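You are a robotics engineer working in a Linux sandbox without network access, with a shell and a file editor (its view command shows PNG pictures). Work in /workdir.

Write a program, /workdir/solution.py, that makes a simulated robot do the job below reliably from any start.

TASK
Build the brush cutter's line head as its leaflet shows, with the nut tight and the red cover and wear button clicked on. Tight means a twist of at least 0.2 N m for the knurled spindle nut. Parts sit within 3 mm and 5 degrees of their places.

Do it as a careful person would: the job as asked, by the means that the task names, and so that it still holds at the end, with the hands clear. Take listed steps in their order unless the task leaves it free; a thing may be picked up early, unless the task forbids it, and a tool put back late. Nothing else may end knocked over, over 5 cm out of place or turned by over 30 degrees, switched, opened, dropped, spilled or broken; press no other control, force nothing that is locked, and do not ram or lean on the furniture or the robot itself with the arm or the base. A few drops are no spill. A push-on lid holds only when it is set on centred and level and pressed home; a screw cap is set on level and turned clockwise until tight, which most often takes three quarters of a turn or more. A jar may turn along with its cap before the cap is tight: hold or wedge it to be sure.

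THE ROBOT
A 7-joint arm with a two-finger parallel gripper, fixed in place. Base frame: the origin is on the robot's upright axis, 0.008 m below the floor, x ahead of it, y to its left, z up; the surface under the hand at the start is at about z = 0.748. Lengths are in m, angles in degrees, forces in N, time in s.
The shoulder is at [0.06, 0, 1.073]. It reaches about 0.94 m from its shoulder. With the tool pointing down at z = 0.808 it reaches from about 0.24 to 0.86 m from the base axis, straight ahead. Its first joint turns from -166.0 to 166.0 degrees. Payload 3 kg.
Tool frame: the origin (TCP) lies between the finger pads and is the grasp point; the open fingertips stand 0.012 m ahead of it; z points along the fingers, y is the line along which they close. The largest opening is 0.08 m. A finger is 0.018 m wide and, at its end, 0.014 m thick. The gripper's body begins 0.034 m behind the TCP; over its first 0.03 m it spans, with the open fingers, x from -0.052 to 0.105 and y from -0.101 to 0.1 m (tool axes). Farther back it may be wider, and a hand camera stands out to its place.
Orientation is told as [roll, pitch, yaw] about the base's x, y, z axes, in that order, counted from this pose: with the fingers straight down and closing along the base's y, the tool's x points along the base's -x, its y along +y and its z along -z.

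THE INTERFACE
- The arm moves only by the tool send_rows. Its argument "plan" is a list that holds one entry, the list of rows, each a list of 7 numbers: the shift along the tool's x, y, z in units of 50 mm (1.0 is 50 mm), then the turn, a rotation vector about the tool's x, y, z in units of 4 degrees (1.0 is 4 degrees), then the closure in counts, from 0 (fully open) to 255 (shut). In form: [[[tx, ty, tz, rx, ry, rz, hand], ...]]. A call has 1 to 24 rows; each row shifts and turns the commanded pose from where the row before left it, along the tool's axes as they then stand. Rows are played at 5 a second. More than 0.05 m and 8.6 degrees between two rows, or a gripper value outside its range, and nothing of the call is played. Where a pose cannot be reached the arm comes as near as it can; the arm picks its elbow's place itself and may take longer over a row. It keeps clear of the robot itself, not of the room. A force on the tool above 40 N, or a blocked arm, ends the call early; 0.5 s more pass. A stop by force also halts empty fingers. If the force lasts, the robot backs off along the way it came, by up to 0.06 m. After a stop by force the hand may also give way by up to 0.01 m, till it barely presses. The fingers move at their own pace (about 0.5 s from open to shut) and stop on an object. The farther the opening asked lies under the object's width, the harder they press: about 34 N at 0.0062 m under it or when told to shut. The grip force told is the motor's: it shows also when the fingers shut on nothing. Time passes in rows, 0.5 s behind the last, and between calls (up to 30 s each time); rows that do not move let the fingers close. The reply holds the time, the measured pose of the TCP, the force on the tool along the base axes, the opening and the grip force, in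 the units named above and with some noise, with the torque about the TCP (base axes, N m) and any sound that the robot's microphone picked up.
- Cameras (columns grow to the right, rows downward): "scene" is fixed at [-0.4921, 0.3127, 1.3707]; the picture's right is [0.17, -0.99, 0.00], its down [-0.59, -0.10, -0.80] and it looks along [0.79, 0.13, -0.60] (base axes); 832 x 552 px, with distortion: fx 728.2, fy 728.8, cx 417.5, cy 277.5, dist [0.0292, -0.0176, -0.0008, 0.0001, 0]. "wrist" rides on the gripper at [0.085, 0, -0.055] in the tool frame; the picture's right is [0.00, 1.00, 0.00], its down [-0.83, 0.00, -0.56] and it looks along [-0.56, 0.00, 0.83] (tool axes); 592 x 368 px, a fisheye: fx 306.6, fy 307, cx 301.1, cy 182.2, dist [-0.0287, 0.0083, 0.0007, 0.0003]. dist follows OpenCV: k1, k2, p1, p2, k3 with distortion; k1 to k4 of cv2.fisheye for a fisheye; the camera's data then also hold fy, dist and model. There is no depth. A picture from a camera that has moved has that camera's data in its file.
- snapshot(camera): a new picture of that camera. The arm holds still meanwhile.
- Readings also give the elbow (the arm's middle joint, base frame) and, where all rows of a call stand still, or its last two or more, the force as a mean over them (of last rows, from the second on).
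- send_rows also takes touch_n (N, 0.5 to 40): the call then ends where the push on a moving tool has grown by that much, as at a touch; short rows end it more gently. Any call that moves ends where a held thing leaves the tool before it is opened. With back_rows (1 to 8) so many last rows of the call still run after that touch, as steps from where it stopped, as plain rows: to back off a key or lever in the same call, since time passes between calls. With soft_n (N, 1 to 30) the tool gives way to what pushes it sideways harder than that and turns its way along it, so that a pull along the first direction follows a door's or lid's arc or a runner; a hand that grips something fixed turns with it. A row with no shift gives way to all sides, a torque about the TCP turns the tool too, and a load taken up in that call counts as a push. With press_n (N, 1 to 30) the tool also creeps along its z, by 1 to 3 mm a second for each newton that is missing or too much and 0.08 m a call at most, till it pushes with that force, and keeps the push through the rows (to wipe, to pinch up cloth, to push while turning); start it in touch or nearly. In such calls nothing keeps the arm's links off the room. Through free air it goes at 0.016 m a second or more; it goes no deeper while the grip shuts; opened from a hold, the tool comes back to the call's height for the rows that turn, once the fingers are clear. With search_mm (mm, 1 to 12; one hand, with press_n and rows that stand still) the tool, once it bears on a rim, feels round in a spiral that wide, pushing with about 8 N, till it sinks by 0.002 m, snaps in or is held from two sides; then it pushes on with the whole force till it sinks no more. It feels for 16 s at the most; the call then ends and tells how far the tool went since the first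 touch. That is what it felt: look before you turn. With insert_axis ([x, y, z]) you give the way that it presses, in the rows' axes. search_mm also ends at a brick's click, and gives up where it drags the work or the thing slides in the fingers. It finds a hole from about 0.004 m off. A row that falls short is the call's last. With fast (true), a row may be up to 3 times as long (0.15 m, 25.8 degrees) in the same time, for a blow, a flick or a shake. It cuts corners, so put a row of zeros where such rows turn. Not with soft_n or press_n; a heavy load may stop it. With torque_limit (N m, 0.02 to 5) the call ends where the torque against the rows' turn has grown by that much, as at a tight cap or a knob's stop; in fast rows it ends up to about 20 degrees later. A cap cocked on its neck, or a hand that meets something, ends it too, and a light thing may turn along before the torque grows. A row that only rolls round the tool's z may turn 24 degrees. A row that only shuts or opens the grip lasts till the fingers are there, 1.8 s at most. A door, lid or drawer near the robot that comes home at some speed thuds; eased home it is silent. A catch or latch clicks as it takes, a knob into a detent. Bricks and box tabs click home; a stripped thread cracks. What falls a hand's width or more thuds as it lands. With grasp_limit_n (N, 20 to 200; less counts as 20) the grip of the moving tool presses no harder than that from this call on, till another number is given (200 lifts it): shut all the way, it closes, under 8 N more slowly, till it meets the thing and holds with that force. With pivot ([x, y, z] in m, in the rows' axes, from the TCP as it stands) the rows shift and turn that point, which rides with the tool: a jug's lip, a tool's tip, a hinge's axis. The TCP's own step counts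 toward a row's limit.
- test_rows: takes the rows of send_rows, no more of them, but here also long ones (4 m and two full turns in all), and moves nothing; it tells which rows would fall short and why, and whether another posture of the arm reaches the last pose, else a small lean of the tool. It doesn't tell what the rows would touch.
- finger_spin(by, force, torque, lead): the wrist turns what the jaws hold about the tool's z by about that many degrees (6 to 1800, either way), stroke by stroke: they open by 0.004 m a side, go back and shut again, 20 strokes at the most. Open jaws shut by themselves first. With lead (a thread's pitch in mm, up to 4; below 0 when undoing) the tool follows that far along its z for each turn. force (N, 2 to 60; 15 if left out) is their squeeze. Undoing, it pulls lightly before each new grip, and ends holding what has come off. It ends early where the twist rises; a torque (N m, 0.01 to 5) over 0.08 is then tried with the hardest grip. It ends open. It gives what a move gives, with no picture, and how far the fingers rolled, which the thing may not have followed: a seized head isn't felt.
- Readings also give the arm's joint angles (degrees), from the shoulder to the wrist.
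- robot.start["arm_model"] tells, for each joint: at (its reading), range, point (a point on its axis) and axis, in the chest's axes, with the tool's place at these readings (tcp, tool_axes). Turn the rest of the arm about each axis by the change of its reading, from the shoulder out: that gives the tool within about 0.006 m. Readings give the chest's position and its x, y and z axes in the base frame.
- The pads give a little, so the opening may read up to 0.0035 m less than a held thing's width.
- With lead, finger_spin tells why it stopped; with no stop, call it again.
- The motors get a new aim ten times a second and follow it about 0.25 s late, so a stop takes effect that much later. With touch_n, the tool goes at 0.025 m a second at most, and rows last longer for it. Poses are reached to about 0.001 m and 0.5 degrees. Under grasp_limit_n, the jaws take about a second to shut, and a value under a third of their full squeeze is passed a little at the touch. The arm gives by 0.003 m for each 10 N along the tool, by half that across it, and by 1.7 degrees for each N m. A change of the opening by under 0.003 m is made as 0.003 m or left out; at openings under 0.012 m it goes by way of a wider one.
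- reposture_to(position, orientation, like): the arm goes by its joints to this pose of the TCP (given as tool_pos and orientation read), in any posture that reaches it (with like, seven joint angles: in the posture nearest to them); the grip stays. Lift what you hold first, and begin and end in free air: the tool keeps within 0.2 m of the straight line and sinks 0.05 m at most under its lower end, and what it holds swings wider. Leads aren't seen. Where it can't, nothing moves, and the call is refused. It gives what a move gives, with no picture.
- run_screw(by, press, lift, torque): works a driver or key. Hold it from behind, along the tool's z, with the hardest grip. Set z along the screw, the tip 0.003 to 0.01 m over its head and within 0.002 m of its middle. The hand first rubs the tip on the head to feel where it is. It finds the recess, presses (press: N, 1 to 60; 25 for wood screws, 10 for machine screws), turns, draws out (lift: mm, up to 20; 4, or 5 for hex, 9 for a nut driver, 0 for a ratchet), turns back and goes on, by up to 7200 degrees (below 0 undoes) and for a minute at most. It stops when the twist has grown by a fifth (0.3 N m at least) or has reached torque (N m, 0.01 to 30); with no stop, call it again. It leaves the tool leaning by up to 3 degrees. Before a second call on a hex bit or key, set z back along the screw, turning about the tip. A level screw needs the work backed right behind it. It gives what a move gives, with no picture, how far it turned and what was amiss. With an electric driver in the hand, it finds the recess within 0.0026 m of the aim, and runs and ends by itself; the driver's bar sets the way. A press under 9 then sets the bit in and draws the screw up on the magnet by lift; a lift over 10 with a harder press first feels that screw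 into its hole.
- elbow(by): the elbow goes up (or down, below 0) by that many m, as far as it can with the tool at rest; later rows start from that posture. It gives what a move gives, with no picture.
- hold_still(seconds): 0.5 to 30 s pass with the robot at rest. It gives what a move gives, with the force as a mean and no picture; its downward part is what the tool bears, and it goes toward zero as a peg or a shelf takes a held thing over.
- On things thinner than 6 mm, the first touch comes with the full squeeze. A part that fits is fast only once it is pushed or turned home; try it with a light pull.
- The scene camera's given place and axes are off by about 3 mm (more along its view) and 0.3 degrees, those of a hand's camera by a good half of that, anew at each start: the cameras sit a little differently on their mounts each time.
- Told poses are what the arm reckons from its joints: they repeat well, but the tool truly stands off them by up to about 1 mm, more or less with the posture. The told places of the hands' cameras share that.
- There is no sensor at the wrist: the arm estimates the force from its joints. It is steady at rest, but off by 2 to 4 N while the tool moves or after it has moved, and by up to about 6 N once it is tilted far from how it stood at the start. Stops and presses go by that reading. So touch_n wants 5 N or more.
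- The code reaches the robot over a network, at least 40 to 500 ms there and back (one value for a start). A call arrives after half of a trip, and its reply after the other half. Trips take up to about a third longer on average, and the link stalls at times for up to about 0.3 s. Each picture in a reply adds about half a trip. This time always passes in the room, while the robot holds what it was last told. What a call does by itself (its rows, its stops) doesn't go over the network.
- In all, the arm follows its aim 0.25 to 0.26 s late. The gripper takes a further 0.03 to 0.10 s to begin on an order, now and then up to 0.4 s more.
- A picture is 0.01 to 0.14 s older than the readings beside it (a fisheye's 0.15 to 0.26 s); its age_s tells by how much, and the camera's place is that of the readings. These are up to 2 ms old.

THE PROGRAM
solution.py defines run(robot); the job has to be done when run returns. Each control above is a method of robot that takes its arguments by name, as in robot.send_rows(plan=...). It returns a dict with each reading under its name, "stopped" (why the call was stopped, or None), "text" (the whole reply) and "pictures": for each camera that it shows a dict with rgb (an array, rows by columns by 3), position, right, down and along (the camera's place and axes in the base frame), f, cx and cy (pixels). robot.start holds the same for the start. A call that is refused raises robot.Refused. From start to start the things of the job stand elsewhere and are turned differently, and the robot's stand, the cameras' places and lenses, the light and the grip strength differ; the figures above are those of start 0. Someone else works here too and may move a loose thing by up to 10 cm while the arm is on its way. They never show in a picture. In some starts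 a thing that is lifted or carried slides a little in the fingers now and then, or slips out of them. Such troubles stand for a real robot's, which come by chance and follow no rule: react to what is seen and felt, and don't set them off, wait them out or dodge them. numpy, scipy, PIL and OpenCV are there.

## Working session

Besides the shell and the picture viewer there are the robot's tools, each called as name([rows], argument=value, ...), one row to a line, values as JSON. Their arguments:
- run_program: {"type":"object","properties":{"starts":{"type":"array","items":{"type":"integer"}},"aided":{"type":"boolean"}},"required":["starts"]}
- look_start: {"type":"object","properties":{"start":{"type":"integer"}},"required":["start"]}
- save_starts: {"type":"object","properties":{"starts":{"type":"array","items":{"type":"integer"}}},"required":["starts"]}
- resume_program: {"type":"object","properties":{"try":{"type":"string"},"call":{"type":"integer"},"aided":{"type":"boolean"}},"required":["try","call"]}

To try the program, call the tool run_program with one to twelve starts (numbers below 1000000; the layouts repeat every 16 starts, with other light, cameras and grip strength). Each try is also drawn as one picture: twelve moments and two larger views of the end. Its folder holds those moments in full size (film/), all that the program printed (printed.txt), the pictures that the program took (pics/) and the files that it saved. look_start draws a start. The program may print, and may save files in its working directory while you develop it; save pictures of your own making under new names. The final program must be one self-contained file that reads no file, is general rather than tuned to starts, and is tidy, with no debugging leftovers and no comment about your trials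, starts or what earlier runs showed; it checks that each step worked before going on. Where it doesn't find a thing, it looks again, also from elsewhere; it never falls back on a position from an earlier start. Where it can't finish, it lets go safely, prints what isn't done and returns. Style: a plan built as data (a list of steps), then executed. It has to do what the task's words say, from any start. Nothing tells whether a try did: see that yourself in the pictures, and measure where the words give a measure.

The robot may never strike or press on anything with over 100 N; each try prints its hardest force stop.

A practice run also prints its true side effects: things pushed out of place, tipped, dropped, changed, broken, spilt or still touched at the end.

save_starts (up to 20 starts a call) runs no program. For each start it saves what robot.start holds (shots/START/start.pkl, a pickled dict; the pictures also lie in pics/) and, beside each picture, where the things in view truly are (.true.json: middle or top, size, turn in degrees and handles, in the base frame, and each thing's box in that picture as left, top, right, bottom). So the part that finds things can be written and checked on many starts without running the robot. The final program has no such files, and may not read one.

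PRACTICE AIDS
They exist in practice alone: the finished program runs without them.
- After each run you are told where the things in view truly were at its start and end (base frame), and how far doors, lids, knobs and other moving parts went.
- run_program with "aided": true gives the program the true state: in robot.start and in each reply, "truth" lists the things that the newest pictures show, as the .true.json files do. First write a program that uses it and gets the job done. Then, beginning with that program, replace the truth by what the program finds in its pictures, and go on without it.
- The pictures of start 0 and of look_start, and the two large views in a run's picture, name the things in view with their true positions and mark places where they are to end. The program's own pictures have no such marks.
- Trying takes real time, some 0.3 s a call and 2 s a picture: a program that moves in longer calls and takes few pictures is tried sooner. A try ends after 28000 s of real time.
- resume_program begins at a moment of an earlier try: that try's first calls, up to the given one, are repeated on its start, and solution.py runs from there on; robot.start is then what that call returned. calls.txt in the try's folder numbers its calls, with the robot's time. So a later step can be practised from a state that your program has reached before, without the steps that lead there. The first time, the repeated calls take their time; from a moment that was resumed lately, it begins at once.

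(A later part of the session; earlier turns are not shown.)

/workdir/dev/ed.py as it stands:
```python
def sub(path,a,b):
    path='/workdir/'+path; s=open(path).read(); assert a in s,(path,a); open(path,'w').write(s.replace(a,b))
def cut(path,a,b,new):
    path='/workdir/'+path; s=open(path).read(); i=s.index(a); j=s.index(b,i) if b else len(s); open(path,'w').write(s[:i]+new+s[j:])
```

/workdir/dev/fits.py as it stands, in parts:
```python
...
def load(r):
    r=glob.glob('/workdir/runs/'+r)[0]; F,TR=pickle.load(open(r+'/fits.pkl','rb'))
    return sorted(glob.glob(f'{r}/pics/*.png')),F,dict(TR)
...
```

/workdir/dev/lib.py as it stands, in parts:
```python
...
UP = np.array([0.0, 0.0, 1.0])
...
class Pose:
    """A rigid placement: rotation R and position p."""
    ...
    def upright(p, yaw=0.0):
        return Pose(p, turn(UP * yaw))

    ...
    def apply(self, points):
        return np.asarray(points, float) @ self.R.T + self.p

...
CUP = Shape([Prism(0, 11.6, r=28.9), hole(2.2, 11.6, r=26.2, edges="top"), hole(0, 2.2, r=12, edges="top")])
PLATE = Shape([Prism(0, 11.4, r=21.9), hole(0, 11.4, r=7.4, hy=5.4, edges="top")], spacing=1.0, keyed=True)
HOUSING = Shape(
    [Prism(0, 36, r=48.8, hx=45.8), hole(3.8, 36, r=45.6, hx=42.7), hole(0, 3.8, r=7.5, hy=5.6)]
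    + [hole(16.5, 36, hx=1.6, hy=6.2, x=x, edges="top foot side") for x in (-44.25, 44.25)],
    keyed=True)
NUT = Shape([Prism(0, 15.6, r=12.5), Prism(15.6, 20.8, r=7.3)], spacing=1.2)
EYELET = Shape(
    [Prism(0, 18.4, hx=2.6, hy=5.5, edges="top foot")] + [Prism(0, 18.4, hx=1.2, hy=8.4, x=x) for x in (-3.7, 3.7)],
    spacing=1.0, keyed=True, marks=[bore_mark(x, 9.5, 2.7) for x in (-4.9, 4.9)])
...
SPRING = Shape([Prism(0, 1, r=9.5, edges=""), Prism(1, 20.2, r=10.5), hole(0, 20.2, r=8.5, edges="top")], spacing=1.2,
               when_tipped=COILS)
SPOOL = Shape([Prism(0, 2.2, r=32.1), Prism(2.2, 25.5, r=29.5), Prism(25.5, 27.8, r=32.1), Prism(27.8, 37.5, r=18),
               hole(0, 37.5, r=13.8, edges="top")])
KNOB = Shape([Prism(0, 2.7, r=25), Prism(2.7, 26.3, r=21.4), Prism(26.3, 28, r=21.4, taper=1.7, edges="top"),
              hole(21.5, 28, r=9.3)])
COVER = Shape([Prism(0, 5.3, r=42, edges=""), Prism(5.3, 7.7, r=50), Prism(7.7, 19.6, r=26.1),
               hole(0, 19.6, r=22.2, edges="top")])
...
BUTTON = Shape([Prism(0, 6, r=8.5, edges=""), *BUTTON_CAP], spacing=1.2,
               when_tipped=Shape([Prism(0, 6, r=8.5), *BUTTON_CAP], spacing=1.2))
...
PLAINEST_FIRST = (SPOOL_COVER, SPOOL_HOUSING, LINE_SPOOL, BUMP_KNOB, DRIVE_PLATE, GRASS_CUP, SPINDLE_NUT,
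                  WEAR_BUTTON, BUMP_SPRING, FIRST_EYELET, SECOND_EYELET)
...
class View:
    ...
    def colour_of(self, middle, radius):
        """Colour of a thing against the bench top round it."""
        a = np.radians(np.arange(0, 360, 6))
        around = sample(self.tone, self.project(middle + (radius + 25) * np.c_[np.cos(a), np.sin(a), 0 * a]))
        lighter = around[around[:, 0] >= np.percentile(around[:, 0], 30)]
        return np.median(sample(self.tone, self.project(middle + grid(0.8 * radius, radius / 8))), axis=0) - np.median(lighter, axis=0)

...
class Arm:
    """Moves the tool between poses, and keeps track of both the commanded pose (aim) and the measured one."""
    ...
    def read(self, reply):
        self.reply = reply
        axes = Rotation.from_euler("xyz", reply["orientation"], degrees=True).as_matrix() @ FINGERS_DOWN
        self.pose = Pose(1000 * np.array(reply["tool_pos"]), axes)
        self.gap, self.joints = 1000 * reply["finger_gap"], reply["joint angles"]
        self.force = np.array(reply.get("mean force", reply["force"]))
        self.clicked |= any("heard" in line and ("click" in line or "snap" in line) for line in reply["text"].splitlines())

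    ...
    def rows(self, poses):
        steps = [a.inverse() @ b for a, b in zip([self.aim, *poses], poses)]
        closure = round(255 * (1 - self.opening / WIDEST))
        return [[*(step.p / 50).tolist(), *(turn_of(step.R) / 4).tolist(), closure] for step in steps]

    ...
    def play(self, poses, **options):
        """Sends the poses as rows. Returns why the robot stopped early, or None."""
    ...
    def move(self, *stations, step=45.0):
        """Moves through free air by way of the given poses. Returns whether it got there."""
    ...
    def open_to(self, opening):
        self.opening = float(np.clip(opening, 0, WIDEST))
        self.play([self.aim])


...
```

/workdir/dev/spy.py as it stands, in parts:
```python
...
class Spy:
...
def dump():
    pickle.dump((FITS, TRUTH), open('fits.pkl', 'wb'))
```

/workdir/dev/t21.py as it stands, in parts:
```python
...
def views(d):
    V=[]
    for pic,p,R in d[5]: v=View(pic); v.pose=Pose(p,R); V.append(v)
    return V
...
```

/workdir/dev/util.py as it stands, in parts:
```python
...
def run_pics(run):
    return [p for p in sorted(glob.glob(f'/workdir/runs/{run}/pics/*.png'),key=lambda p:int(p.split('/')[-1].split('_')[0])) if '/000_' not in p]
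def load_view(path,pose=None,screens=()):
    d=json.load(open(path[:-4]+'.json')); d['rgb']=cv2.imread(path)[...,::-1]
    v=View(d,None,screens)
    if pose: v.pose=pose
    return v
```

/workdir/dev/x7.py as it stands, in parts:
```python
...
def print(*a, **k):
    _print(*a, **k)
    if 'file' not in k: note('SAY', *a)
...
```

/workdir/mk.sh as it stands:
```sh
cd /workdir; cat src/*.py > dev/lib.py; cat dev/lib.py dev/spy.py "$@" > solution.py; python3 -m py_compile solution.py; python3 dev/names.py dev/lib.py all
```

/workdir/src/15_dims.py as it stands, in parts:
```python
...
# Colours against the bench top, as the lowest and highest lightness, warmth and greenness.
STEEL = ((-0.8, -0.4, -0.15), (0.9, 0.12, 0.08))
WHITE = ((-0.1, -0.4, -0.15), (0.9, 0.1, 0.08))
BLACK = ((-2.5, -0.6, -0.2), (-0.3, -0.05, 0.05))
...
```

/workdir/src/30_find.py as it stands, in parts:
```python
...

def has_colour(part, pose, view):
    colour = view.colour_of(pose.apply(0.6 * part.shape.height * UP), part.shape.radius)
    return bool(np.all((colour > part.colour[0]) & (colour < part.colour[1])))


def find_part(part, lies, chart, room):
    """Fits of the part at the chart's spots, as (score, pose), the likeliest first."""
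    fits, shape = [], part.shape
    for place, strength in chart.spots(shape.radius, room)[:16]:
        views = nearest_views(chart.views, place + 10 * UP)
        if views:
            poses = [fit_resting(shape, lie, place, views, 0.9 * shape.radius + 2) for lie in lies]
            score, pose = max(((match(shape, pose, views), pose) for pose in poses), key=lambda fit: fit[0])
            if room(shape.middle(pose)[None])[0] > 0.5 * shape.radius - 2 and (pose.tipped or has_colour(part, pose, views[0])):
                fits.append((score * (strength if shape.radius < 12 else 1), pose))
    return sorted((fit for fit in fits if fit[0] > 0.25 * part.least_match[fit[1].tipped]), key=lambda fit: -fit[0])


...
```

View /workdir/pics/a.png

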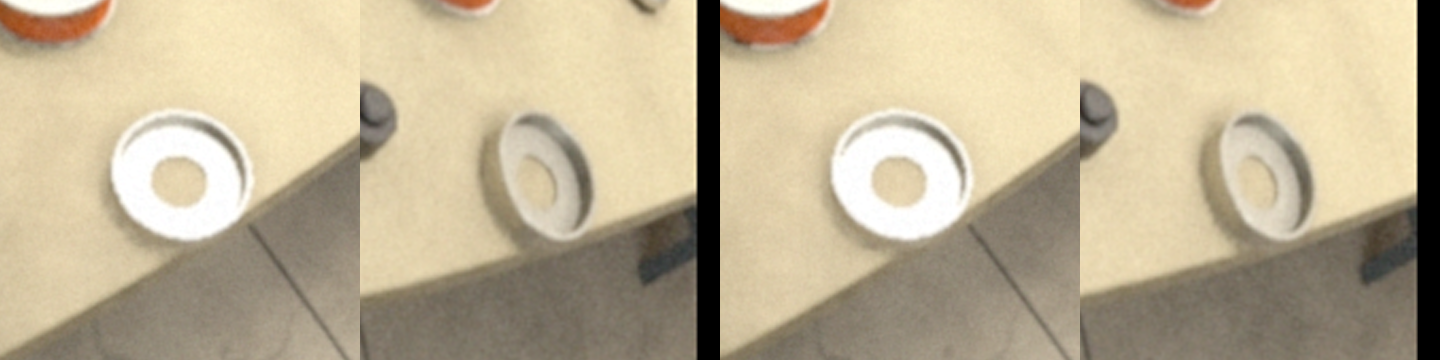

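```bash
cd /workdir/dev; cat > t40.py <<'EOF'
from util import *
import os,collections
from multiprocessing import Pool
NM={k:n for n,k in dict(CUP='grass cup', PLATE='drive plate', HOUSING='spool housing', EYELET='line eyelet', SPRING='bump spring', SPOOL='wound line spool', KNOB='bump knob', NUT='knurled spindle nut', COVER='spool cover', BUTTON='wear button').items()}
def one(run):
    out=[]
    try: F,T=pickle.load(open(f'/workdir/runs/{run}/fits.pkl','rb'))
    except Exception: return out
    P=run_pics(run); T=dict(T)
    if len(P)!=len(T): return out
    for f in F:
        if f['who']!='<genexpr>' or f['R'][2,2]<.9 or f['shape'] not in NM.values(): continue
        tr=T.get(f['views'][0][0]) or []
        if not any(NM.get(t['name'])==f['shape'] and t['tilt']<5 and np.hypot(*(np.array(t['centre'][:2])*1000-f['p'][:2]))<4 for t in tr): continue
        sh=globals()[f['shape']]; pose=Pose(f['p'],f['R'])
        out.append((f['shape'],run,[load_view(P[k-1],Pose(p,R)).colour_of(pose.apply(.6*sh.height*UP),sh.radius) for k,p,R in f['views']]))
    return out
runs=[os.path.basename(r) for r in glob.glob('/workdir/runs/0[34]*') if os.path.exists(r+'/fits.pkl')]
with Pool(4) as p: R=sum(p.map(one,runs),[])
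pickle.dump(R,open('colours.pkl','wb'))
for part in PLAINEST_FIRST[:-1]:
    n=next(k for k in NM.values() if globals()[k] is part.shape); C=[r[2] for r in R if r[0]==n]; A=np.array([c[0] for c in C]); ok=lambda c:np.all((c>part.colour[0])&(c<part.colour[1]))
    print(n,len(A),'min',A.min(0),part.colour[0],'max',A.max(0),part.colour[1],'bad first',sum(not ok(c[0]) for c in C),'bad both',sum(not any(map(ok,c)) for c in C))
EOF
nproc; time python3 t40.py
```

```text
2
COVER 73 min [-0.67  0.65 -0.8 ] (-1.0, 0.3, -1.5) max [-0.33  1.01 -0.54] (0.2, 2.0, -0.3) bad first 0 bad both 0
HOUSING 93 min [-1.12 -0.34 -0.09] (-2.5, -0.6, -0.2) max [-0.62 -0.27 -0.06] (-0.3, -0.05, 0.05) bad first 0 bad both 0
SPOOL 67 min [-0.   -0.26 -0.06] (-0.1, -0.4, -0.15) max [ 0.27 -0.15 -0.03] (0.9, 0.1, 0.08) bad first 0 bad both 0
KNOB 70 min [-0.34  0.8   0.29] (-0.8, 0.5, 0.12) max [-0.08  1.42  0.56] (0.4, 2.5, 1.0) bad first 0 bad both 0
PLATE 65 min [-0.44  0.41  0.17] (-1.0, 0.25, 0.03) max [0.12 0.81 0.23] (0.6, 1.3, 0.4) bad first 0 bad both 0
CUP 57 min [-0.2  -0.41 -0.09] (-0.8, -0.4, -0.15) max [ 0.32 -0.16 -0.04] (0.9, 0.12, 0.08) bad first 3 bad both 0
NUT 69 min [-0.92 -0.34 -0.1 ] (-2.5, -0.6, -0.2) max [-0.58 -0.27 -0.07] (-0.3, -0.05, 0.05) bad first 0 bad both 0
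BUTTON 135 min [-0.07 -0.39 -0.09] (-0.8, -0.4, -0.15) max [ 0.52 -0.14 -0.03] (0.9, 0.12, 0.08) bad first 0 bad both 0
SPRING 73 min [-0.74 -0.21 -0.06] (-0.8, -0.4, -0.15) max [-0.07 -0.07 -0.03] (0.9, 0.12, 0.08) bad first 0 bad both 0
EYELET 204 min [-0.39 -0.27 -0.06] (-0.8, -0.4, -0.15) max [ 0.22  0.01 -0.  ] (0.9, 0.12, 0.08) bad first 0 bad both 0
real	0m14.934s
user	0m22.204s
sys	0m5.659s
```

```bash
cd /workdir/dev; python3 - <<'EOF'
from ed import *
sub('src/15_dims.py','STEEL = ((-0.8, -0.4, -0.15),','STEEL = ((-0.9, -0.6, -0.2),')
sub('src/15_dims.py','WHITE = ((-0.1, -0.4, -0.15),','WHITE = ((-0.2, -0.6, -0.2),')
sub('src/30_find.py','''def has_colour(part, pose, view):
    colour = view.colour_of(pose.apply(0.6 * part.shape.height * UP), part.shape.radius)
    return bool(np.all((colour > part.colour[0]) & (colour < part.colour[1])))
''','''def has_colour(part, pose, views):
    colours = (view.colour_of(pose.apply(0.6 * part.shape.height * UP), part.shape.radius) for view in views)
    return any(np.all((colour > part.colour[0]) & (colour < part.colour[1])) for colour in colours)
''')
sub('src/30_find.py','has_colour(part, pose, views[0])','has_colour(part, pose, views)')
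EOF
cd ..; python3 - <<'EOF'
import glob,re,numpy as np
n=0;rows=[]
for r in sorted(glob.glob('/workdir/runs/0*')):
    try: L=open(r+'/log.txt').read().splitlines()
    except: continue
    h=next((l for l in L if l.startswith('head [')),None)
    if not h or not any(l.startswith('TAKE') for l in L): continue
    n+=1; H=np.array([float(x) for x in re.findall(r'\[(.*?)\]',h)[0].split()])
    for l in L:
        if l.startswith('TAKE'): part=l[5:].split(' [')[0]
        if 'held thing left' in l:
            p=np.array(eval(re.findall(r'\[.*?\]',l)[0]))-H
            rows.append('%s %s r%.0f z%.0f %s'%(r.split('/')[-1],part.split()[-1],np.hypot(*p[:2]),p[2],'ok' if any('is built' in x for x in L) else 'FAIL'))
print(n,len(rows)); print(' | '.join(rows))
EOF
```

```text
80 41
013_start1 nut r244 z123 FAIL | 014_start0 knob r335 z48 FAIL | 015_start2 cup r201 z58 FAIL | 015_start2 eyelet r44 z135 FAIL | 015_start3 plate r139 z61 FAIL | 015_start4 eyelet r111 z135 ok | 018_start4 housing r85 z71 ok | 019_start11 eyelet r13 z131 ok | 019_start11 eyelet r144 z58 ok | 019_start11 eyelet r159 z58 ok | 019_start12 spring r122 z60 ok | 019_start7 cover r283 z66 ok | 019_start8 cup r212 z58 ok | 019_start8 cover r104 z192 ok | 019_start9 spring r132 z61 ok | 020_start0 eyelet r180 z60 FAIL | 021_start1 eyelet r89 z61 ok | 021_start3 spring r131 z61 ok | 030_start100 eyelet r106 z130 ok | 030_start102 spool r91 z162 ok | 030_start102 cover r163 z66 ok | 030_start104 spring r95 z133 ok | 030_start107 knob r165 z65 ok | 030_start107 cover r269 z66 ok | 030_start107 cover r103 z161 ok | 035_start111 button r99 z63 FAIL | 035_start112 nut r141 z63 ok | 035_start112 nut r171 z63 ok | 038_start113 cover r112 z191 ok | 038_start119 spool r255 z86 ok | 038_start120 eyelet r132 z60 ok | 038_start120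 knob r119 z66 ok | 038_start121 housing r87 z72 ok | 038_start122 plate r203 z59 ok | 038_start122 cover r319 z66 ok | 047_start2003 spool r90 z86 ok | 047_start2007 eyelet r167 z61 ok | 047_start2009 eyelet r150 z111 ok | 047_start2009 eyelet r150 z61 ok | 047_start2011 plate r183 z60 ok | 047_start2011 knob r165 z66 ok
```

```bash
cd /workdir; sh mk.sh dev/x7.py; python3 -c "
import random
random.seed(5)
for b in range(10): print([random.randrange(200,60000)*16+(12*b+i+12)%16 for i in range(12)])"
```

```text
unused local seat in press_home
[656364, 271053, 781022, 379151, 837008, 727185, 885586, 779027, 686900, 558981, 33606, 884375]
[491448, 816857, 264346, 683707, 57580, 947869, 167678, 121919, 393040, 495041, 913826, 261747]
[402452, 573365, 110118, 605015, 264648, 16953, 769898, 230459, 431180, 296269, 194126, 912799]
[806112, 411553, 170546, 802131, 839060, 78629, 148710, 651143, 650648, 469641, 136058, 141867]
[5068, 916941, 8782, 222831, 814368, 229137, 177106, 917987, 177764, 306549, 332086, 211751]
[568616, 921881, 713962, 659323, 217932, 193693, 727390, 209647, 940352, 405025, 316498, 25811]
[381924, 438261, 177222, 155975, 279832, 71497, 351178, 319195, 860316, 635613, 617822, 6751]
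[628128, 714065, 745250, 357507, 72420, 328213, 375814, 861479, 324136, 507305, 733450, 334331]
[196956, 507805, 498702, 742111, 187872, 62961, 271826, 27171, 789412, 378213, 889126, 427127]
[22152, 578937, 829210, 442379, 387180, 397853, 609822, 885311, 12704, 478017, 52194, 745331]
```

run_program(starts=[656364,271053,781022,379151,837008,727185,885586,779027,686900,558981,33606,884375], aided=true)

```text
start 656364: the program ran to its end; ended at 719 s after 438 calls; force stops 0; side effects: none; picture: runs/048_start656364/film.png
truly, at the start (base frame, m): grass cup middle [0.642, 0.193, 0.745], turned -175.0 degrees; drive plate middle [0.622, 0.463, 0.745], turned 57.0 degrees; spool housing middle [0.43, 0.491, 0.757], turned -35.0 degrees; line eyelet middle [0.401, 0.356, 0.748], turned 152.0 degrees; line eyelet middle [0.292, 0.382, 0.748], turned -53.0 degrees; bump spring middle [0.559, 0.085, 0.749], turned -128.0 degrees; wound line spool middle [0.49, 0.36, 0.758], turned -67.0 degrees; bump knob middle [0.469, 0.227, 0.753], turned 125.0 degrees; knurled spindle nut middle [0.591, 0.603, 0.75], turned 23.0 degrees; spool cover middle [0.762, 0.112, 0.749], turned 112.0 degrees; wear button middle [0.685, -0.014, 0.746], turned 122.0 degrees
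truly, at the end (base frame, m): spool housing middle [0.613, 0.313, 0.822], turned -47.0 degrees; line eyelet middle [0.583, 0.345, 0.83], turned -47.0 degrees; bump knob middle [0.614, 0.313, 0.85], turned 128.0 degrees; spool cover middle [0.613, 0.313, 0.844], turned 135.0 degrees; wear button middle [0.614, 0.313, 0.865], turned 125.0 degrees; line head leaflet middle [0.85, 0.47, 0.872], turned -46.0 degrees
truly, parts that move: door lever turns from 0 (shut) to 40 (open) degrees: -0 at the start, -0 to -0 on the way, -0 at the end
The line head is built.

start 271053: the program ran to its end; ended at 724 s after 379 calls; force stops 1, the hardest at 40 N; side effects: none; picture: runs/048_start271053/film.png
truly, at the start (base frame, m): grass cup middle [0.074, 0.468, 0.744], turned -60.0 degrees; drive plate middle [-0.047, 0.427, 0.744], turned -156.0 degrees; spool housing middle [0.259, 0.442, 0.756], turned 175.0 degrees; line eyelet middle [-0.071, 0.658, 0.747], turned -172.0 degrees; line eyelet middle [-0.005, 0.507, 0.747], turned 16.0 degrees; bump spring middle [0.529, 0.543, 0.748], turned -18.0 degrees; wound line spool middle [0.476, 0.445, 0.757], turned -87.0 degrees; bump knob middle [0.071, 0.633, 0.752], turned 139.0 degrees; knurled spindle nut middle [0.367, 0.505, 0.749], turned 157.0 degrees; spool cover middle [0.395, 0.655, 0.748], turned 70.0 degrees; wear button middle [0.114, 0.544, 0.745], turned -10.0 degrees; line head leaflet middle [0.173, 0.839, 0.871], turned 1.0 degrees
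truly, at the end (base frame, m): spool housing middle [0.227, 0.585, 0.821], turned -179.0 degrees; line eyelet middle [0.183, 0.584, 0.828], turned -179.0 degrees; bump knob middle [0.227, 0.586, 0.849], turned 108.0 degrees; spool cover middle [0.227, 0.585, 0.843], turned 80.0 degrees; wear button middle [0.227, 0.586, 0.864], turned -1.0 degrees; line head leaflet middle [0.173, 0.839, 0.871], turned 1.0 degrees
The line head is built.

start 781022: the program ran to its end; ended at 647 s after 403 calls; force stops 0; side effects: none; picture: runs/048_start781022/film.png
truly, at the start (base frame, m): grass cup middle [0.654, 0.211, 0.736], turned 31.0 degrees; drive plate middle [0.599, 0.504, 0.736], turned 60.0 degrees; spool housing middle [0.492, 0.406, 0.748], turned 140.0 degrees; line eyelet middle [0.418, 0.356, 0.74], turned -99.0 degrees; line eyelet middle [0.797, 0.225, 0.74], turned -95.0 degrees; bump spring middle [0.509, 0.249, 0.741], turned 53.0 degrees; wound line spool middle [0.747, 0.167, 0.749], turned -122.0 degrees; bump knob middle [0.64, 0.076, 0.744], turned -21.0 degrees; knurled spindle nut middle [0.634, 0.421, 0.741], turned 69.0 degrees; spool cover middle [0.87, 0.075, 0.74], turned -5.0 degrees; wear button middle [0.866, 0.323, 0.738], turned 139.0 degrees
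truly, at the end (base frame, m): spool housing middle [0.688, 0.315, 0.813], turned 139.0 degrees; line eyelet middle [0.655, 0.344, 0.821], turned -40.0 degrees; bump knob middle [0.689, 0.316, 0.841], turned -2.0 degrees; spool cover middle [0.688, 0.315, 0.835], turned 24.0 degrees; wear button middle [0.689, 0.316, 0.857], turned 148.0 degrees; line head leaflet middle [0.911, 0.481, 0.863], turned -39.0 degrees
The line head is built.

start 379151: the program ran to its end; ended at 744 s after 381 calls; force stops 0; side effects: none; picture: runs/048_start379151/film.png
truly, at the start (base frame, m): grass cup middle [0.563, 0.302, 0.742], turned -138.0 degrees; drive plate middle [0.487, 0.279, 0.742], turned 126.0 degrees; spool housing middle [0.514, 0.468, 0.754], turned -20.0 degrees; line eyelet middle [0.615, 0.169, 0.745], turned 53.0 degrees; line eyelet middle [0.563, 0.605, 0.745], turned -68.0 degrees; bump spring middle [0.799, 0.151, 0.746], turned -29.0 degrees; wound line spool middle [0.764, 0.253, 0.755], turned 44.0 degrees; bump knob middle [0.462, 0.356, 0.75], turned -122.0 degrees; knurled spindle nut middle [0.329, 0.428, 0.747], turned -21.0 degrees; spool cover middle [0.738, 0.057, 0.746], turned 60.0 degrees; wear button middle [0.593, 0.395, 0.743], turned -72.0 degrees
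truly, at the end (base frame, m): spool housing middle [0.654, 0.34, 0.819], turned -48.0 degrees; line eyelet middle [0.625, 0.373, 0.827], turned 132.0 degrees; line eyelet middle [0.684, 0.308, 0.827], turned -48.0 degrees; bump knob middle [0.654, 0.341, 0.847], turned -129.0 degrees; spool cover middle [0.654, 0.34, 0.841], turned 92.0 degrees; wear button middle [0.654, 0.341, 0.862], turned 11.0 degrees; line head leaflet middle [0.827, 0.496, 0.869], turned -39.0 degrees
The line head is built.

start 837008: the program ran to its end; ended at 780 s after 427 calls; force stops 0; side effects: none; picture: runs/048_start837008/film.png
truly, at the start (base frame, m): grass cup middle [0.237, 0.379, 0.739], turned 17.0 degrees; drive plate middle [-0.03, 0.656, 0.739], turned 68.0 degrees; spool housing middle [0.019, 0.451, 0.751], turned 132.0 degrees; line eyelet middle [0.388, 0.59, 0.742], turned 94.0 degrees; line eyelet middle [0.095, 0.751, 0.742], turned -101.0 degrees; bump spring middle [0.432, 0.426, 0.743], turned -51.0 degrees; wound line spool middle [0.354, 0.468, 0.752], turned -177.0 degrees; bump knob middle [0.53, 0.341, 0.747], turned 105.0 degrees; knurled spindle nut middle [0.146, 0.406, 0.744], turned -153.0 degrees; spool cover middle [0.499, 0.516, 0.743], turned -31.0 degrees; wear button middle [0.098, 0.597, 0.74], turned -59.0 degrees
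truly, at the end (base frame, m): spool housing middle [0.24, 0.51, 0.816], turned 172.0 degrees; line eyelet middle [0.196, 0.517, 0.823], turned 172.0 degrees; line eyelet middle [0.284, 0.505, 0.823], turned -8.0 degrees; bump knob middle [0.24, 0.511, 0.844], turned 139.0 degrees; spool cover middle [0.24, 0.51, 0.838], turned -7.0 degrees; wear button middle [0.24, 0.511, 0.859], turned 6.0 degrees; line head leaflet middle [0.344, 0.768, 0.866], turned -5.0 degrees
truly, parts that move: door lever turns from 0 (shut) to 40 (open) degrees: -0 at the start, -0 to -0 on the way, -0 at the end
Trying to fit the wear button: the fingers did not get hold of it.
The line head is built.

start 727185: the program ran to its end; ended at 625 s after 385 calls; force stops 1, the hardest at 40 N; side effects: none; picture: runs/048_start727185/film.png
truly, at the start (base frame, m): grass cup middle [0.359, 0.21, 0.751], turned 140.0 degrees; drive plate middle [0.312, 0.525, 0.751], turned 10.0 degrees; spool housing middle [0.448, 0.438, 0.763], turned -27.0 degrees; line eyelet middle [0.38, 0.509, 0.754], turned -26.0 degrees; line eyelet middle [0.474, 0.187, 0.754], turned -139.0 degrees; bump spring middle [0.548, 0.022, 0.755], turned 152.0 degrees; wound line spool middle [0.599, 0.132, 0.764], turned -33.0 degrees; bump knob middle [0.688, 0.032, 0.759], turned 11.0 degrees; knurled spindle nut middle [0.254, 0.298, 0.756], turned 54.0 degrees; spool cover middle [0.775, 0.141, 0.755], turned -144.0 degrees; wear button middle [0.553, 0.407, 0.752], turned -36.0 degrees; base gasket middle [0.723, -0.084, 0.761], turned -42.0 degrees; copper head gasket middle [0.79, -0.144, 0.761], turned -42.0 degrees
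truly, at the end (base frame, m): spool housing middle [0.497, 0.278, 0.828], turned -41.0 degrees; line eyelet middle [0.463, 0.308, 0.836], turned 139.0 degrees; bump knob middle [0.497, 0.279, 0.856], turned 39.0 degrees; spool cover middle [0.497, 0.278, 0.85], turned -126.0 degrees; wear button middle [0.497, 0.279, 0.871], turned -38.0 degrees; line head leaflet middle [0.682, 0.485, 0.878], turned -40.0 degrees
The line head is built.

start 885586: the program ran to its end; ended at 627 s after 389 calls; force stops 0; side effects: none; picture: runs/048_start885586/film.png
truly, at the start (base frame, m): grass cup middle [0.35, 0.378, 0.746], turned 124.0 degrees; drive plate middle [0.121, 0.699, 0.745], turned 139.0 degrees; spool housing middle [0.049, 0.5, 0.757], turned -21.0 degrees; line eyelet middle [0.167, 0.621, 0.749], turned 43.0 degrees; line eyelet middle [0.158, 0.491, 0.749], turned 3.0 degrees; bump spring middle [0.465, 0.534, 0.75], turned -39.0 degrees; wound line spool middle [0.355, 0.491, 0.759], turned -135.0 degrees; bump knob middle [0.232, 0.489, 0.753], turned 21.0 degrees; knurled spindle nut middle [0.263, 0.415, 0.751], turned -14.0 degrees; spool cover middle [0.62, 0.583, 0.75], turned 160.0 degrees; wear button middle [0.509, 0.467, 0.747], turned 28.0 degrees
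truly, at the end (base frame, m): spool housing middle [0.327, 0.578, 0.823], turned -1.0 degrees; line eyelet middle [0.282, 0.579, 0.83], turned -1.0 degrees; line eyelet middle [0.371, 0.578, 0.83], turned -1.0 degrees; bump knob middle [0.327, 0.579, 0.85], turned 20.0 degrees; spool cover middle [0.327, 0.578, 0.845], turned 179.0 degrees; wear button middle [0.327, 0.579, 0.866], turned 47.0 degrees; line head leaflet middle [0.408, 0.812, 0.872], turned -8.0 degrees
The line head is built.

start 779027: the program ran to its end; ended at 897 s after 472 calls; force stops 0; side effects: none; picture: runs/048_start779027/film.png
truly, at the start (base frame, m): grass cup middle [0.448, 0.401, 0.736], turned 44.0 degrees; drive plate middle [0.387, 0.232, 0.736], turned 156.0 degrees; spool housing middle [0.278, 0.398, 0.748], turned -118.0 degrees; line eyelet middle [0.639, 0.415, 0.74], turned -159.0 degrees; line eyelet middle [0.482, 0.707, 0.74], turned 128.0 degrees; bump spring middle [0.645, 0.325, 0.741], turned -160.0 degrees; wound line spool middle [0.485, 0.261, 0.749], turned -108.0 degrees; bump knob middle [0.571, 0.105, 0.744], turned -52.0 degrees; knurled spindle nut middle [0.409, 0.577, 0.741], turned -12.0 degrees; spool cover middle [0.77, 0.16, 0.74], turned -34.0 degrees; wear button middle [0.658, 0.255, 0.738], turned 159.0 degrees
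truly, at the end (base frame, m): spool housing middle [0.515, 0.345, 0.813], turned 140.0 degrees; line eyelet middle [0.481, 0.373, 0.821], turned -41.0 degrees; line eyelet middle [0.549, 0.316, 0.821], turned 140.0 degrees; bump knob middle [0.516, 0.345, 0.841], turned -23.0 degrees; spool cover middle [0.515, 0.345, 0.836], turned 5.0 degrees; wear button middle [0.516, 0.345, 0.857], turned 179.0 degrees; line head leaflet middle [0.743, 0.503, 0.863], turned -44.0 degrees
Trying to keep the second eyelet in reach: the fingers did not get hold of it.
The line head is built.

start 686900: the program ran to its end; ended at 731 s after 377 calls; force stops 1, the hardest at 77 N; side effects: none; picture: runs/048_start686900/film.png
truly, at the start (base frame, m): grass cup middle [0.487, 0.174, 0.749], turned -179.0 degrees; drive plate middle [0.279, 0.356, 0.749], turned -85.0 degrees; spool housing middle [0.412, 0.446, 0.761], turned -104.0 degrees; line eyelet middle [0.527, 0.474, 0.752], turned -59.0 degrees; line eyelet middle [0.471, 0.551, 0.752], turned 159.0 degrees; bump spring middle [0.426, 0.293, 0.753], turned 97.0 degrees; wound line spool middle [0.613, 0.164, 0.762], turned 66.0 degrees; bump knob middle [0.737, 0.279, 0.757], turned -157.0 degrees; knurled spindle nut middle [0.437, 0.602, 0.754], turned 138.0 degrees; spool cover middle [0.83, 0.17, 0.753], turned -158.0 degrees; wear button middle [0.505, 0.273, 0.75], turned 122.0 degrees
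truly, at the end (base frame, m): spool housing middle [0.565, 0.314, 0.826], turned 141.0 degrees; line eyelet middle [0.531, 0.342, 0.833], turned -39.0 degrees; line eyelet middle [0.599, 0.287, 0.833], turned 141.0 degrees; bump knob middle [0.565, 0.315, 0.854], turned -147.0 degrees; spool cover middle [0.565, 0.314, 0.848], turned -138.0 degrees; wear button middle [0.565, 0.315, 0.869], turned 113.0 degrees; line head leaflet middle [0.784, 0.479, 0.875], turned -42.0 degrees
truly, parts that move: door lever turns from 0 (shut) to 40 (open) degrees: -0 at the start, -0 to -0 on the way, -0 at the end
The line head is built.

start 558981: the program ran to its end; ended at 751 s after 389 calls; force stops 0; side effects: none; picture: runs/048_start558981/film.png
truly, at the start (base frame, m): grass cup middle [0.341, 0.344, 0.74], turned 157.0 degrees; drive plate middle [0.501, 0.57, 0.74], turned 41.0 degrees; spool housing middle [0.432, 0.403, 0.752], turned -137.0 degrees; line eyelet middle [0.68, 0.121, 0.743], turned 82.0 degrees; line eyelet middle [0.517, 0.195, 0.743], turned 62.0 degrees; bump spring middle [0.633, -0.025, 0.744], turned 108.0 degrees; wound line spool middle [0.596, 0.148, 0.753], turned -146.0 degrees; bump knob middle [0.443, 0.152, 0.748], turned 146.0 degrees; knurled spindle nut middle [0.455, 0.291, 0.745], turned -145.0 degrees; spool cover middle [0.719, 0.021, 0.744], turned -151.0 degrees; wear button middle [0.662, 0.205, 0.741], turned 73.0 degrees; base gasket middle [0.758, -0.127, 0.75], turned -46.0 degrees
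truly, at the end (base frame, m): spool housing middle [0.561, 0.252, 0.817], turned 135.0 degrees; line eyelet middle [0.53, 0.283, 0.824], turned 134.0 degrees; bump knob middle [0.561, 0.252, 0.845], turned 150.0 degrees; spool cover middle [0.561, 0.252, 0.839], turned -127.0 degrees; wear button middle [0.561, 0.252, 0.86], turned -23.0 degrees; line head leaflet middle [0.751, 0.449, 0.867], turned -52.0 degrees
The line head is built.

start 33606: the program ran to its end; ended at 729 s after 395 calls; force stops 0; side effects: none; picture: runs/048_start33606/film.png
truly, at the start (base frame, m): grass cup middle [0.455, 0.18, 0.748], turned -143.0 degrees; drive plate middle [0.416, 0.334, 0.748], turned -23.0 degrees; spool housing middle [0.481, 0.438, 0.76], turned -162.0 degrees; line eyelet middle [0.751, 0.313, 0.752], turned -114.0 degrees; line eyelet middle [0.312, 0.395, 0.752], turned -73.0 degrees; bump spring middle [0.524, 0.145, 0.753], turned 103.0 degrees; wound line spool middle [0.747, 0.166, 0.761], turned 137.0 degrees; bump knob middle [0.568, 0.094, 0.756], turned -38.0 degrees; knurled spindle nut middle [0.568, 0.376, 0.753], turned -171.0 degrees; spool cover middle [0.78, 0.025, 0.752], turned -149.0 degrees; wear button middle [0.498, 0.261, 0.75], turned -36.0 degrees
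truly, at the end (base frame, m): spool housing middle [0.602, 0.265, 0.825], turned 131.0 degrees; line eyelet middle [0.631, 0.232, 0.833], turned 130.0 degrees; line eyelet middle [0.573, 0.299, 0.833], turned -50.0 degrees; bump knob middle [0.603, 0.265, 0.853], turned -17.0 degrees; spool cover middle [0.602, 0.265, 0.847], turned -119.0 degrees; wear button middle [0.603, 0.265, 0.868], turned -46.0 degrees; line head leaflet middle [0.797, 0.476, 0.875], turned -55.0 degrees
The line head is built.

start 884375: the program ran to its end; ended at 640 s after 386 calls; force stops 0; side effects: none; picture: runs/048_start884375/film.png
truly, at the start (base frame, m): grass cup middle [0.236, 0.441, 0.749], turned -87.0 degrees; drive plate middle [0.408, 0.353, 0.748], turned 54.0 degrees; spool housing middle [0.392, 0.535, 0.76], turned -57.0 degrees; line eyelet middle [0.286, 0.49, 0.752], turned 169.0 degrees; line eyelet middle [0.572, 0.274, 0.752], turned -164.0 degrees; bump spring middle [0.445, 0.428, 0.753], turned -139.0 degrees; wound line spool middle [0.686, 0.169, 0.762], turned 161.0 degrees; bump knob middle [0.654, 0.293, 0.756], turned -34.0 degrees; knurled spindle nut middle [0.479, 0.596, 0.754], turned -113.0 degrees; spool cover middle [0.792, 0.235, 0.753], turned -30.0 degrees; wear button middle [0.703, 0.374, 0.75], turned 103.0 degrees
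truly, at the end (base frame, m): spool housing middle [0.554, 0.388, 0.826], turned -39.0 degrees; line eyelet middle [0.588, 0.36, 0.833], turned 141.0 degrees; line eyelet middle [0.519, 0.416, 0.833], turned 140.0 degrees; bump knob middle [0.554, 0.388, 0.853], turned -3.0 degrees; spool cover middle [0.554, 0.388, 0.848], turned -9.0 degrees; wear button middle [0.554, 0.388, 0.869], turned -46.0 degrees; line head leaflet middle [0.726, 0.58, 0.875], turned -39.0 degrees
Trying to fit the drive plate: it slipped out of the fingers.
The line head is built.
```

```bash
cd /workdir; python3 dev/sum.py 048; grep -c UNWIND runs/048*/log.txt | grep -v ':0'
```

```text
33606: cup pla eye hou nut T0.60 eye eye spr spo S U:spo[109. -33. 19.] tilt 0 pic 64 spo kno cov but
271053: cup pla hou FORCE#107 nut T0.25 eye eye spr spo kno cov but
379151: cup pla but/l12 hou nut T0.35 eye eye spr spo kno cov but
558981: cup pla pla eye/l12 hou nut T0.33 eye eye p3 spr spo kno cov but
656364: cup p2 pla nut/l12 hou nut T0.31 p3 eye eye p26 spr spo kno cov but
686900: cup pla but/l12 hou FORCE#109 slid-1.6 nut T0.40 eye eye spr spo kno cov but
727185: cup pla eye hou FORCE#109 nut T0.39 eye p2 eye spr p4 spo kno cov but
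779027: cup pla p2 eye eye/l12 !the fingers did not ge! eye/l-12 S U:eye[-229. 299. 10.] tilt 0 pic 40 eye/l-42 S U:eye[-232. 295. 10.] tilt 0 pic 47 eye/l38 spo hou nut T0.39 eye p5 eye spr spo kno cov but
781022: cup pla cov/l12 but/l30 hou nut T0.39 eye p6 eye spr spo kno cov but
837008: cup pla eye eye/l38 hou nut T0.49 eye eye spr spo kno cov but !the fingers did not ge! but S U:but[-86. 39. 7.] tilt 0 pic 80 but/l30 but
884375: cup pla !it slipped out of the! S U:pla[ -91. -118. 6.] tilt 0 pic 31 pla hou nut T0.46 eye p2 eye spr spo kno slid2.1 cov but
885586: cup pla spo cov/l12 hou nut T0.34 eye eye spr spo kno cov but
runs/048_start837008/log.txt:1
```

```bash
cd /workdir; for s in 686900 271053 727185; do grep -B6 -A4 'passed its limit' runs/048_start$s/log.txt | cut -c1-260; echo; done; grep -A60 'TAKE second eyelet' runs/048_start656364/log.txt | grep -E 'bias|slip|over' | head -8;  grep -A100 'TAKE second eyelet' runs/048_start656364/log.txt | grep -E 'over|INSP' | tr '\n' ' ' | cut -c1-1100; grep INSPECT runs/048_start656364/log.txt | head -7
```

```text
#104 test_rows every row is in reach
TAKE spool housing [-201.    3.    0.] tilt 0 lean 0 twist 71 w 4 cost 12
#105 238s  plan=17 [453.2, 470.3, 826.3] [0.1, -0.1, 121.1] F [-0.9, -1.5, 1.6] Tz -0.02 g 20.5 0 J [48, 32, 2, 113, -2, 36, -70]
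#106 pic 34
#107 240s  plan=2 [453.4, 470.3, 798.6] [0.1, -0.1, 120.6] F [0.5, -1.8, 1.4] Tz -0.02 g 20.5 0 J [48, 35, 2, 112, -2, 33, -69]
#108 243s  plan=10 touch_n=8 [453.3, 470.8, 771.1] [0.1, -0.1, 120.6] F [0.9, -0.9, 4.4] Tz -0.02 g 20.5 0 J [49, 38, 1, 111, -1, 30, -70]
#109 244s  plan=1 [453.3, 470.5, 770.8] [0.3, -0.1, 120.4] F [0.8, -0.7, 3.8] Tz -0.02 g 4.7 2 J [49, 39, 1, 111, 0, 30, -70] stopped in row 1: the force on the tool passed its limit at 77 N
#110 pic 35
  bias 35 0.70 [-0.66 -0.49  0.45  0.    0.28 -0.  ] true [-0.2 -0.9 -0.2] 1
#111 247s  plan=5 [452.8, 469.7, 815.7] [0.0, -0.1, 120.5] F [-0.6, -0.6, 0.6] Tz -0.01 g 4.0 29 J [49, 33, 1, 113, -1, 34, -70]
#112 251s  plan=14 [486.8, 349.4, 815.3] [0.4, 0.0, 19.5] F [-0.4, -1.1, 1.1] Tz -0.06 g 4.0 29 J [59, 27, -19, 126, 18, 29, 7]

#102 test_rows every row is in reach
TAKE spool housing [  33. -143.    0.] tilt 0 lean 0 twist -18 w 4 cost 7
#103 236s  plan=8 [289.4, 407.1, 821.6] [-0.2, 0.0, 42.7] F [0.4, -0.4, -1.4] Tz 0.17 g 20.5 0 J [59, 15, 1, 143, -1, 22, 19]
#104 pic 38
#105 238s  plan=2 [287.5, 406.2, 793.8] [-0.2, 0.0, 39.9] F [-1.1, -2.0, -0.8] Tz 0.12 g 20.5 0 J [60, 20, 1, 143, -1, 17, 22]
#106 241s  plan=10 touch_n=8 [287.5, 406.4, 766.0] [-0.2, 0.0, 40.0] F [-1.0, 0.0, 1.3] Tz 0.04 g 20.5 0 J [60, 24, 1, 142, -2, 14, 22]
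#107 242s  plan=1 [287.4, 406.5, 766.4] [0.1, 0.0, 39.9] F [-0.4, -1.3, -1.1] Tz 0.02 g 3.8 38 J [60, 24, 1, 142, -2, 14, 22] stopped in row 1: the force on the tool passed its limit at 40 N
#108 pic 39
  bias 39 0.74 [ 0.54  0.41  0.36 -0.   -0.4  -0.  ] true [ 0.4 -1.4 -0.1] 0
#109 244s  plan=5 [287.4, 406.1, 809.8] [-0.2, 0.0, 40.0] F [-2.2, -0.4, -4.9] Tz 0.16 g 3.8 38 J [60, 17, 1, 144, -2, 20, 22]
#110 245s  plan=2 [267.8, 436.8, 809.9] [0.1, -0.1, 43.4] F [-1.8, -1.3, -1.0] Tz 0.1 g 3.8 38 J [62, 19, 3, 140, -2, 21, 23]

#104 test_rows every row is in reach
TAKE spool housing [-143.   86.   -0.] tilt 0 lean 0 twist -34 w 4 cost 10
#105 206s  plan=15 [432.1, 482.9, 828.1] [-0.1, 0.0, 17.9] F [0.3, 0.0, -0.2] Tz -0.08 g 20.6 0 J [35, 32, 18, 114, -16, 36, 45]
#106 pic 34
#107 208s  plan=2 [432.9, 484.2, 800.8] [-0.1, 0.0, 17.9] F [1.2, -0.6, -0.3] Tz -0.12 g 20.6 0 J [36, 36, 16, 112, -17, 34, 46]
#108 210s  plan=10 touch_n=8 [433.0, 483.6, 772.9] [-0.1, 0.0, 17.9] F [1.0, 0.1, 0.1] Tz -0.07 g 20.6 0 J [37, 39, 15, 112, -18, 32, 47]
#109 211s  plan=1 [433.4, 483.8, 773.4] [-0.2, 0.0, 18.4] F [0.1, 0.8, 0.1] Tz -0.12 g 3.8 40 J [37, 39, 15, 111, -18, 32, 46] stopped in row 1: the force on the tool passed its limit at 40 N
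#110 pic 35
  bias 35 0.37 [-0.71 -0.01  0.59 -0.    0.21 -0.  ] true [-1.6 -0.5  0. ] 0
#111 213s  plan=5 [433.1, 483.7, 817.3] [0.0, 0.0, 18.4] F [0.4, 0.0, -0.9] Tz -0.21 g 3.8 39 J [35, 34, 17, 113, -16, 35, 45]
#112 214s  plan=4 [415.5, 419.7, 817.8] [-0.2, 0.0, 3.8] F [1.6, 0.3, -1.0] Tz -0.14 g 3.8 40 J [34, 26, 14, 126, -13, 29, 55]

  bias 52 0.63 [ 0.13 -0.42 -0.49 -0.   -0.1   0.  ] true [-0.5 -0.3 -0.3] 0
  slip 53 0.65 [-0.39  0.27  0.69  0.    0.1   0.  ] true [-0.6 -0.   0.4] 0
  over 20.8 [-0.18  0.35]
  over 20.7 [ 0.56 -0.3 ]
  over 20.6 [-0.73  0.05]
  over 21.0 [0.22 1.1 ]
  over 20.8 [ 0.13 -0.32]
  over 20.5 [1.45 0.51]
  over 20.8 [-0.18  0.35]   over 20.7 [ 0.56 -0.3 ]   over 20.6 [-0.73  0.05]   over 21.0 [0.22 1.1 ]   over 20.8 [ 0.13 -0.32]   over 20.5 [1.45 0.51]   over 20.6 [-0.41  1.42]   over 20.1 [-0.83 -0.68]   over 20.7 [ 0.8  -0.66]   over 20.5 [0.39 0.81]   over 20.5 [-1.1   0.97]   over 20.6 [-0.33 -0.7 ]   over 20.6 [-1.43  0.42]   over 20.6 [1.9  0.33]   over 20.5 [1.5  1.28]   over 20.5 [-0.33  1.21]   over 20.6 [-0.02 -1.33]   over 20.8 [ 1.66 -0.7 ]   over 20.4 [-1.56  0.03]   over 20.5 [0.69 0.4 ]   over 20.3 [-0.52 -1.49]   over 20.5 [ 1.38 -1.06]   over 20.6 [0.04 0.23]   over 20.6 [0.74 2.17]   over 20.3 [-1.41 -0.27]   over 0.4 [-0.71  0.03] INSPECT second eyelet 0.67 [-0.09  0.96 -0.31] -1.0 true (array([-0.2,  0.9,  0.8]), 0) 
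INSPECT grass cup 0.75 [ 0.13 -0.14 -0.53] -0.1 true (array([-0.2, -0.7, -0.3]), 0)
INSPECT drive plate 0.92 [-0.05 -0.72  0.21] 2.9 true (array([-0.2, -0.7, -0.2]), 0)
INSPECT spool housing 0.86 [ 0.39 -0.65 -0.11] 0.3 true (array([-0.2, -0.7,  0. ]), 0)
INSPECT spindle nut 0.74 [ 0.15 -0.7  -0.32] 0.0 true (array([-0.2, -0.7,  0.1]), 0)
INSPECT spool housing 0.87 [ 0.36 -0.59 -0.44] -0.2 true (array([-0.2, -0.7,  0. ]), 0)
INSPECT first eyelet 0.73 [ 0.08  0.53 -0.2 ] -0.8 true (array([-0.1, -0.3,  0.8]), 0)
INSPECT second eyelet 0.67 [-0.09  0.96 -0.31] -1.0 true (array([-0.2,  0.9,  0.8]), 0)
```

```bash
cd /workdir; cat > dev/x20.py <<'EOF'
import re
def run(robot):
    s=Spy(robot); a=Arm(s); a.opening=20; base=a.pose; rng=np.random.default_rng(1)
    res={k:[] for k in ('plain','limit','staged')}
    def spike():
        m=re.search(r'passed its limit at (\d+)',a.reply['text'].split('stops so far')[0]); return int(m[1]) if m else 0
    for n in range(70):
        for kind in res:
            a.opening=20; a.play([a.aim],grasp_limit_n=200)
            a.move(base@Pose.upright((0,rng.uniform(-1.2,1.2),0),rng.uniform(-2,2)))
            f=0
            if kind=='staged': a.open_to(6); f=spike()
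            a.opening=0
            a.play([a.aim],**({'grasp_limit_n':60} if kind=='limit' else {}))
            res[kind].append((max(f,spike()),round(a.reply['gripper_force'])))
    for k,v in res.items(): print(k,[x for x in v if x[0]], np.median([x[1] for x in v]))
EOF
sh mk.sh dev/x20.py
```

```text
unused local seat in press_home
```

resume_program(try="048_start727185", call=108)

```text
start 727185: the program ran to its end; ended at 895 s after 700 calls; force stops 4, the hardest at 60 N; side effects: line head bowl is still touched; picture: runs/049_start727185/film.png
truly, at the start (base frame, m): grass cup middle [0.359, 0.21, 0.751], turned 140.0 degrees; drive plate middle [0.312, 0.525, 0.751], turned 10.0 degrees; spool housing middle [0.448, 0.438, 0.763], turned -27.0 degrees; line eyelet middle [0.38, 0.509, 0.754], turned -26.0 degrees; line eyelet middle [0.474, 0.187, 0.754], turned -139.0 degrees; bump spring middle [0.548, 0.022, 0.755], turned 152.0 degrees; wound line spool middle [0.599, 0.132, 0.764], turned -33.0 degrees; bump knob middle [0.688, 0.032, 0.759], turned 11.0 degrees; knurled spindle nut middle [0.254, 0.298, 0.756], turned 54.0 degrees; spool cover middle [0.775, 0.141, 0.755], turned -144.0 degrees; wear button middle [0.553, 0.407, 0.752], turned -36.0 degrees; base gasket middle [0.723, -0.084, 0.761], turned -42.0 degrees; copper head gasket middle [0.79, -0.144, 0.761], turned -42.0 degrees
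truly, at the end (base frame, m): grass cup middle [0.497, 0.278, 0.801], turned 128.0 degrees; drive plate middle [0.497, 0.278, 0.804], turned -41.0 degrees; spool housing middle [0.449, 0.441, 0.763], turned -24.0 degrees; line eyelet middle [0.38, 0.509, 0.754], turned -26.0 degrees; line eyelet middle [0.507, 0.109, 0.754], turned 142.0 degrees; bump spring middle [0.548, 0.022, 0.755], turned 152.0 degrees; wound line spool middle [0.599, 0.132, 0.764], turned -33.0 degrees; bump knob middle [0.688, 0.032, 0.759], turned 11.0 degrees; knurled spindle nut middle [0.254, 0.298, 0.756], turned 54.0 degrees; spool cover middle [0.775, 0.141, 0.755], turned -144.0 degrees; wear button middle [0.553, 0.407, 0.752], turned -36.0 degrees; line head leaflet middle [0.682, 0.485, 0.878], turned -40.0 degrees
plain [] 39.0
limit [] 39.0
staged [] 39.0
```

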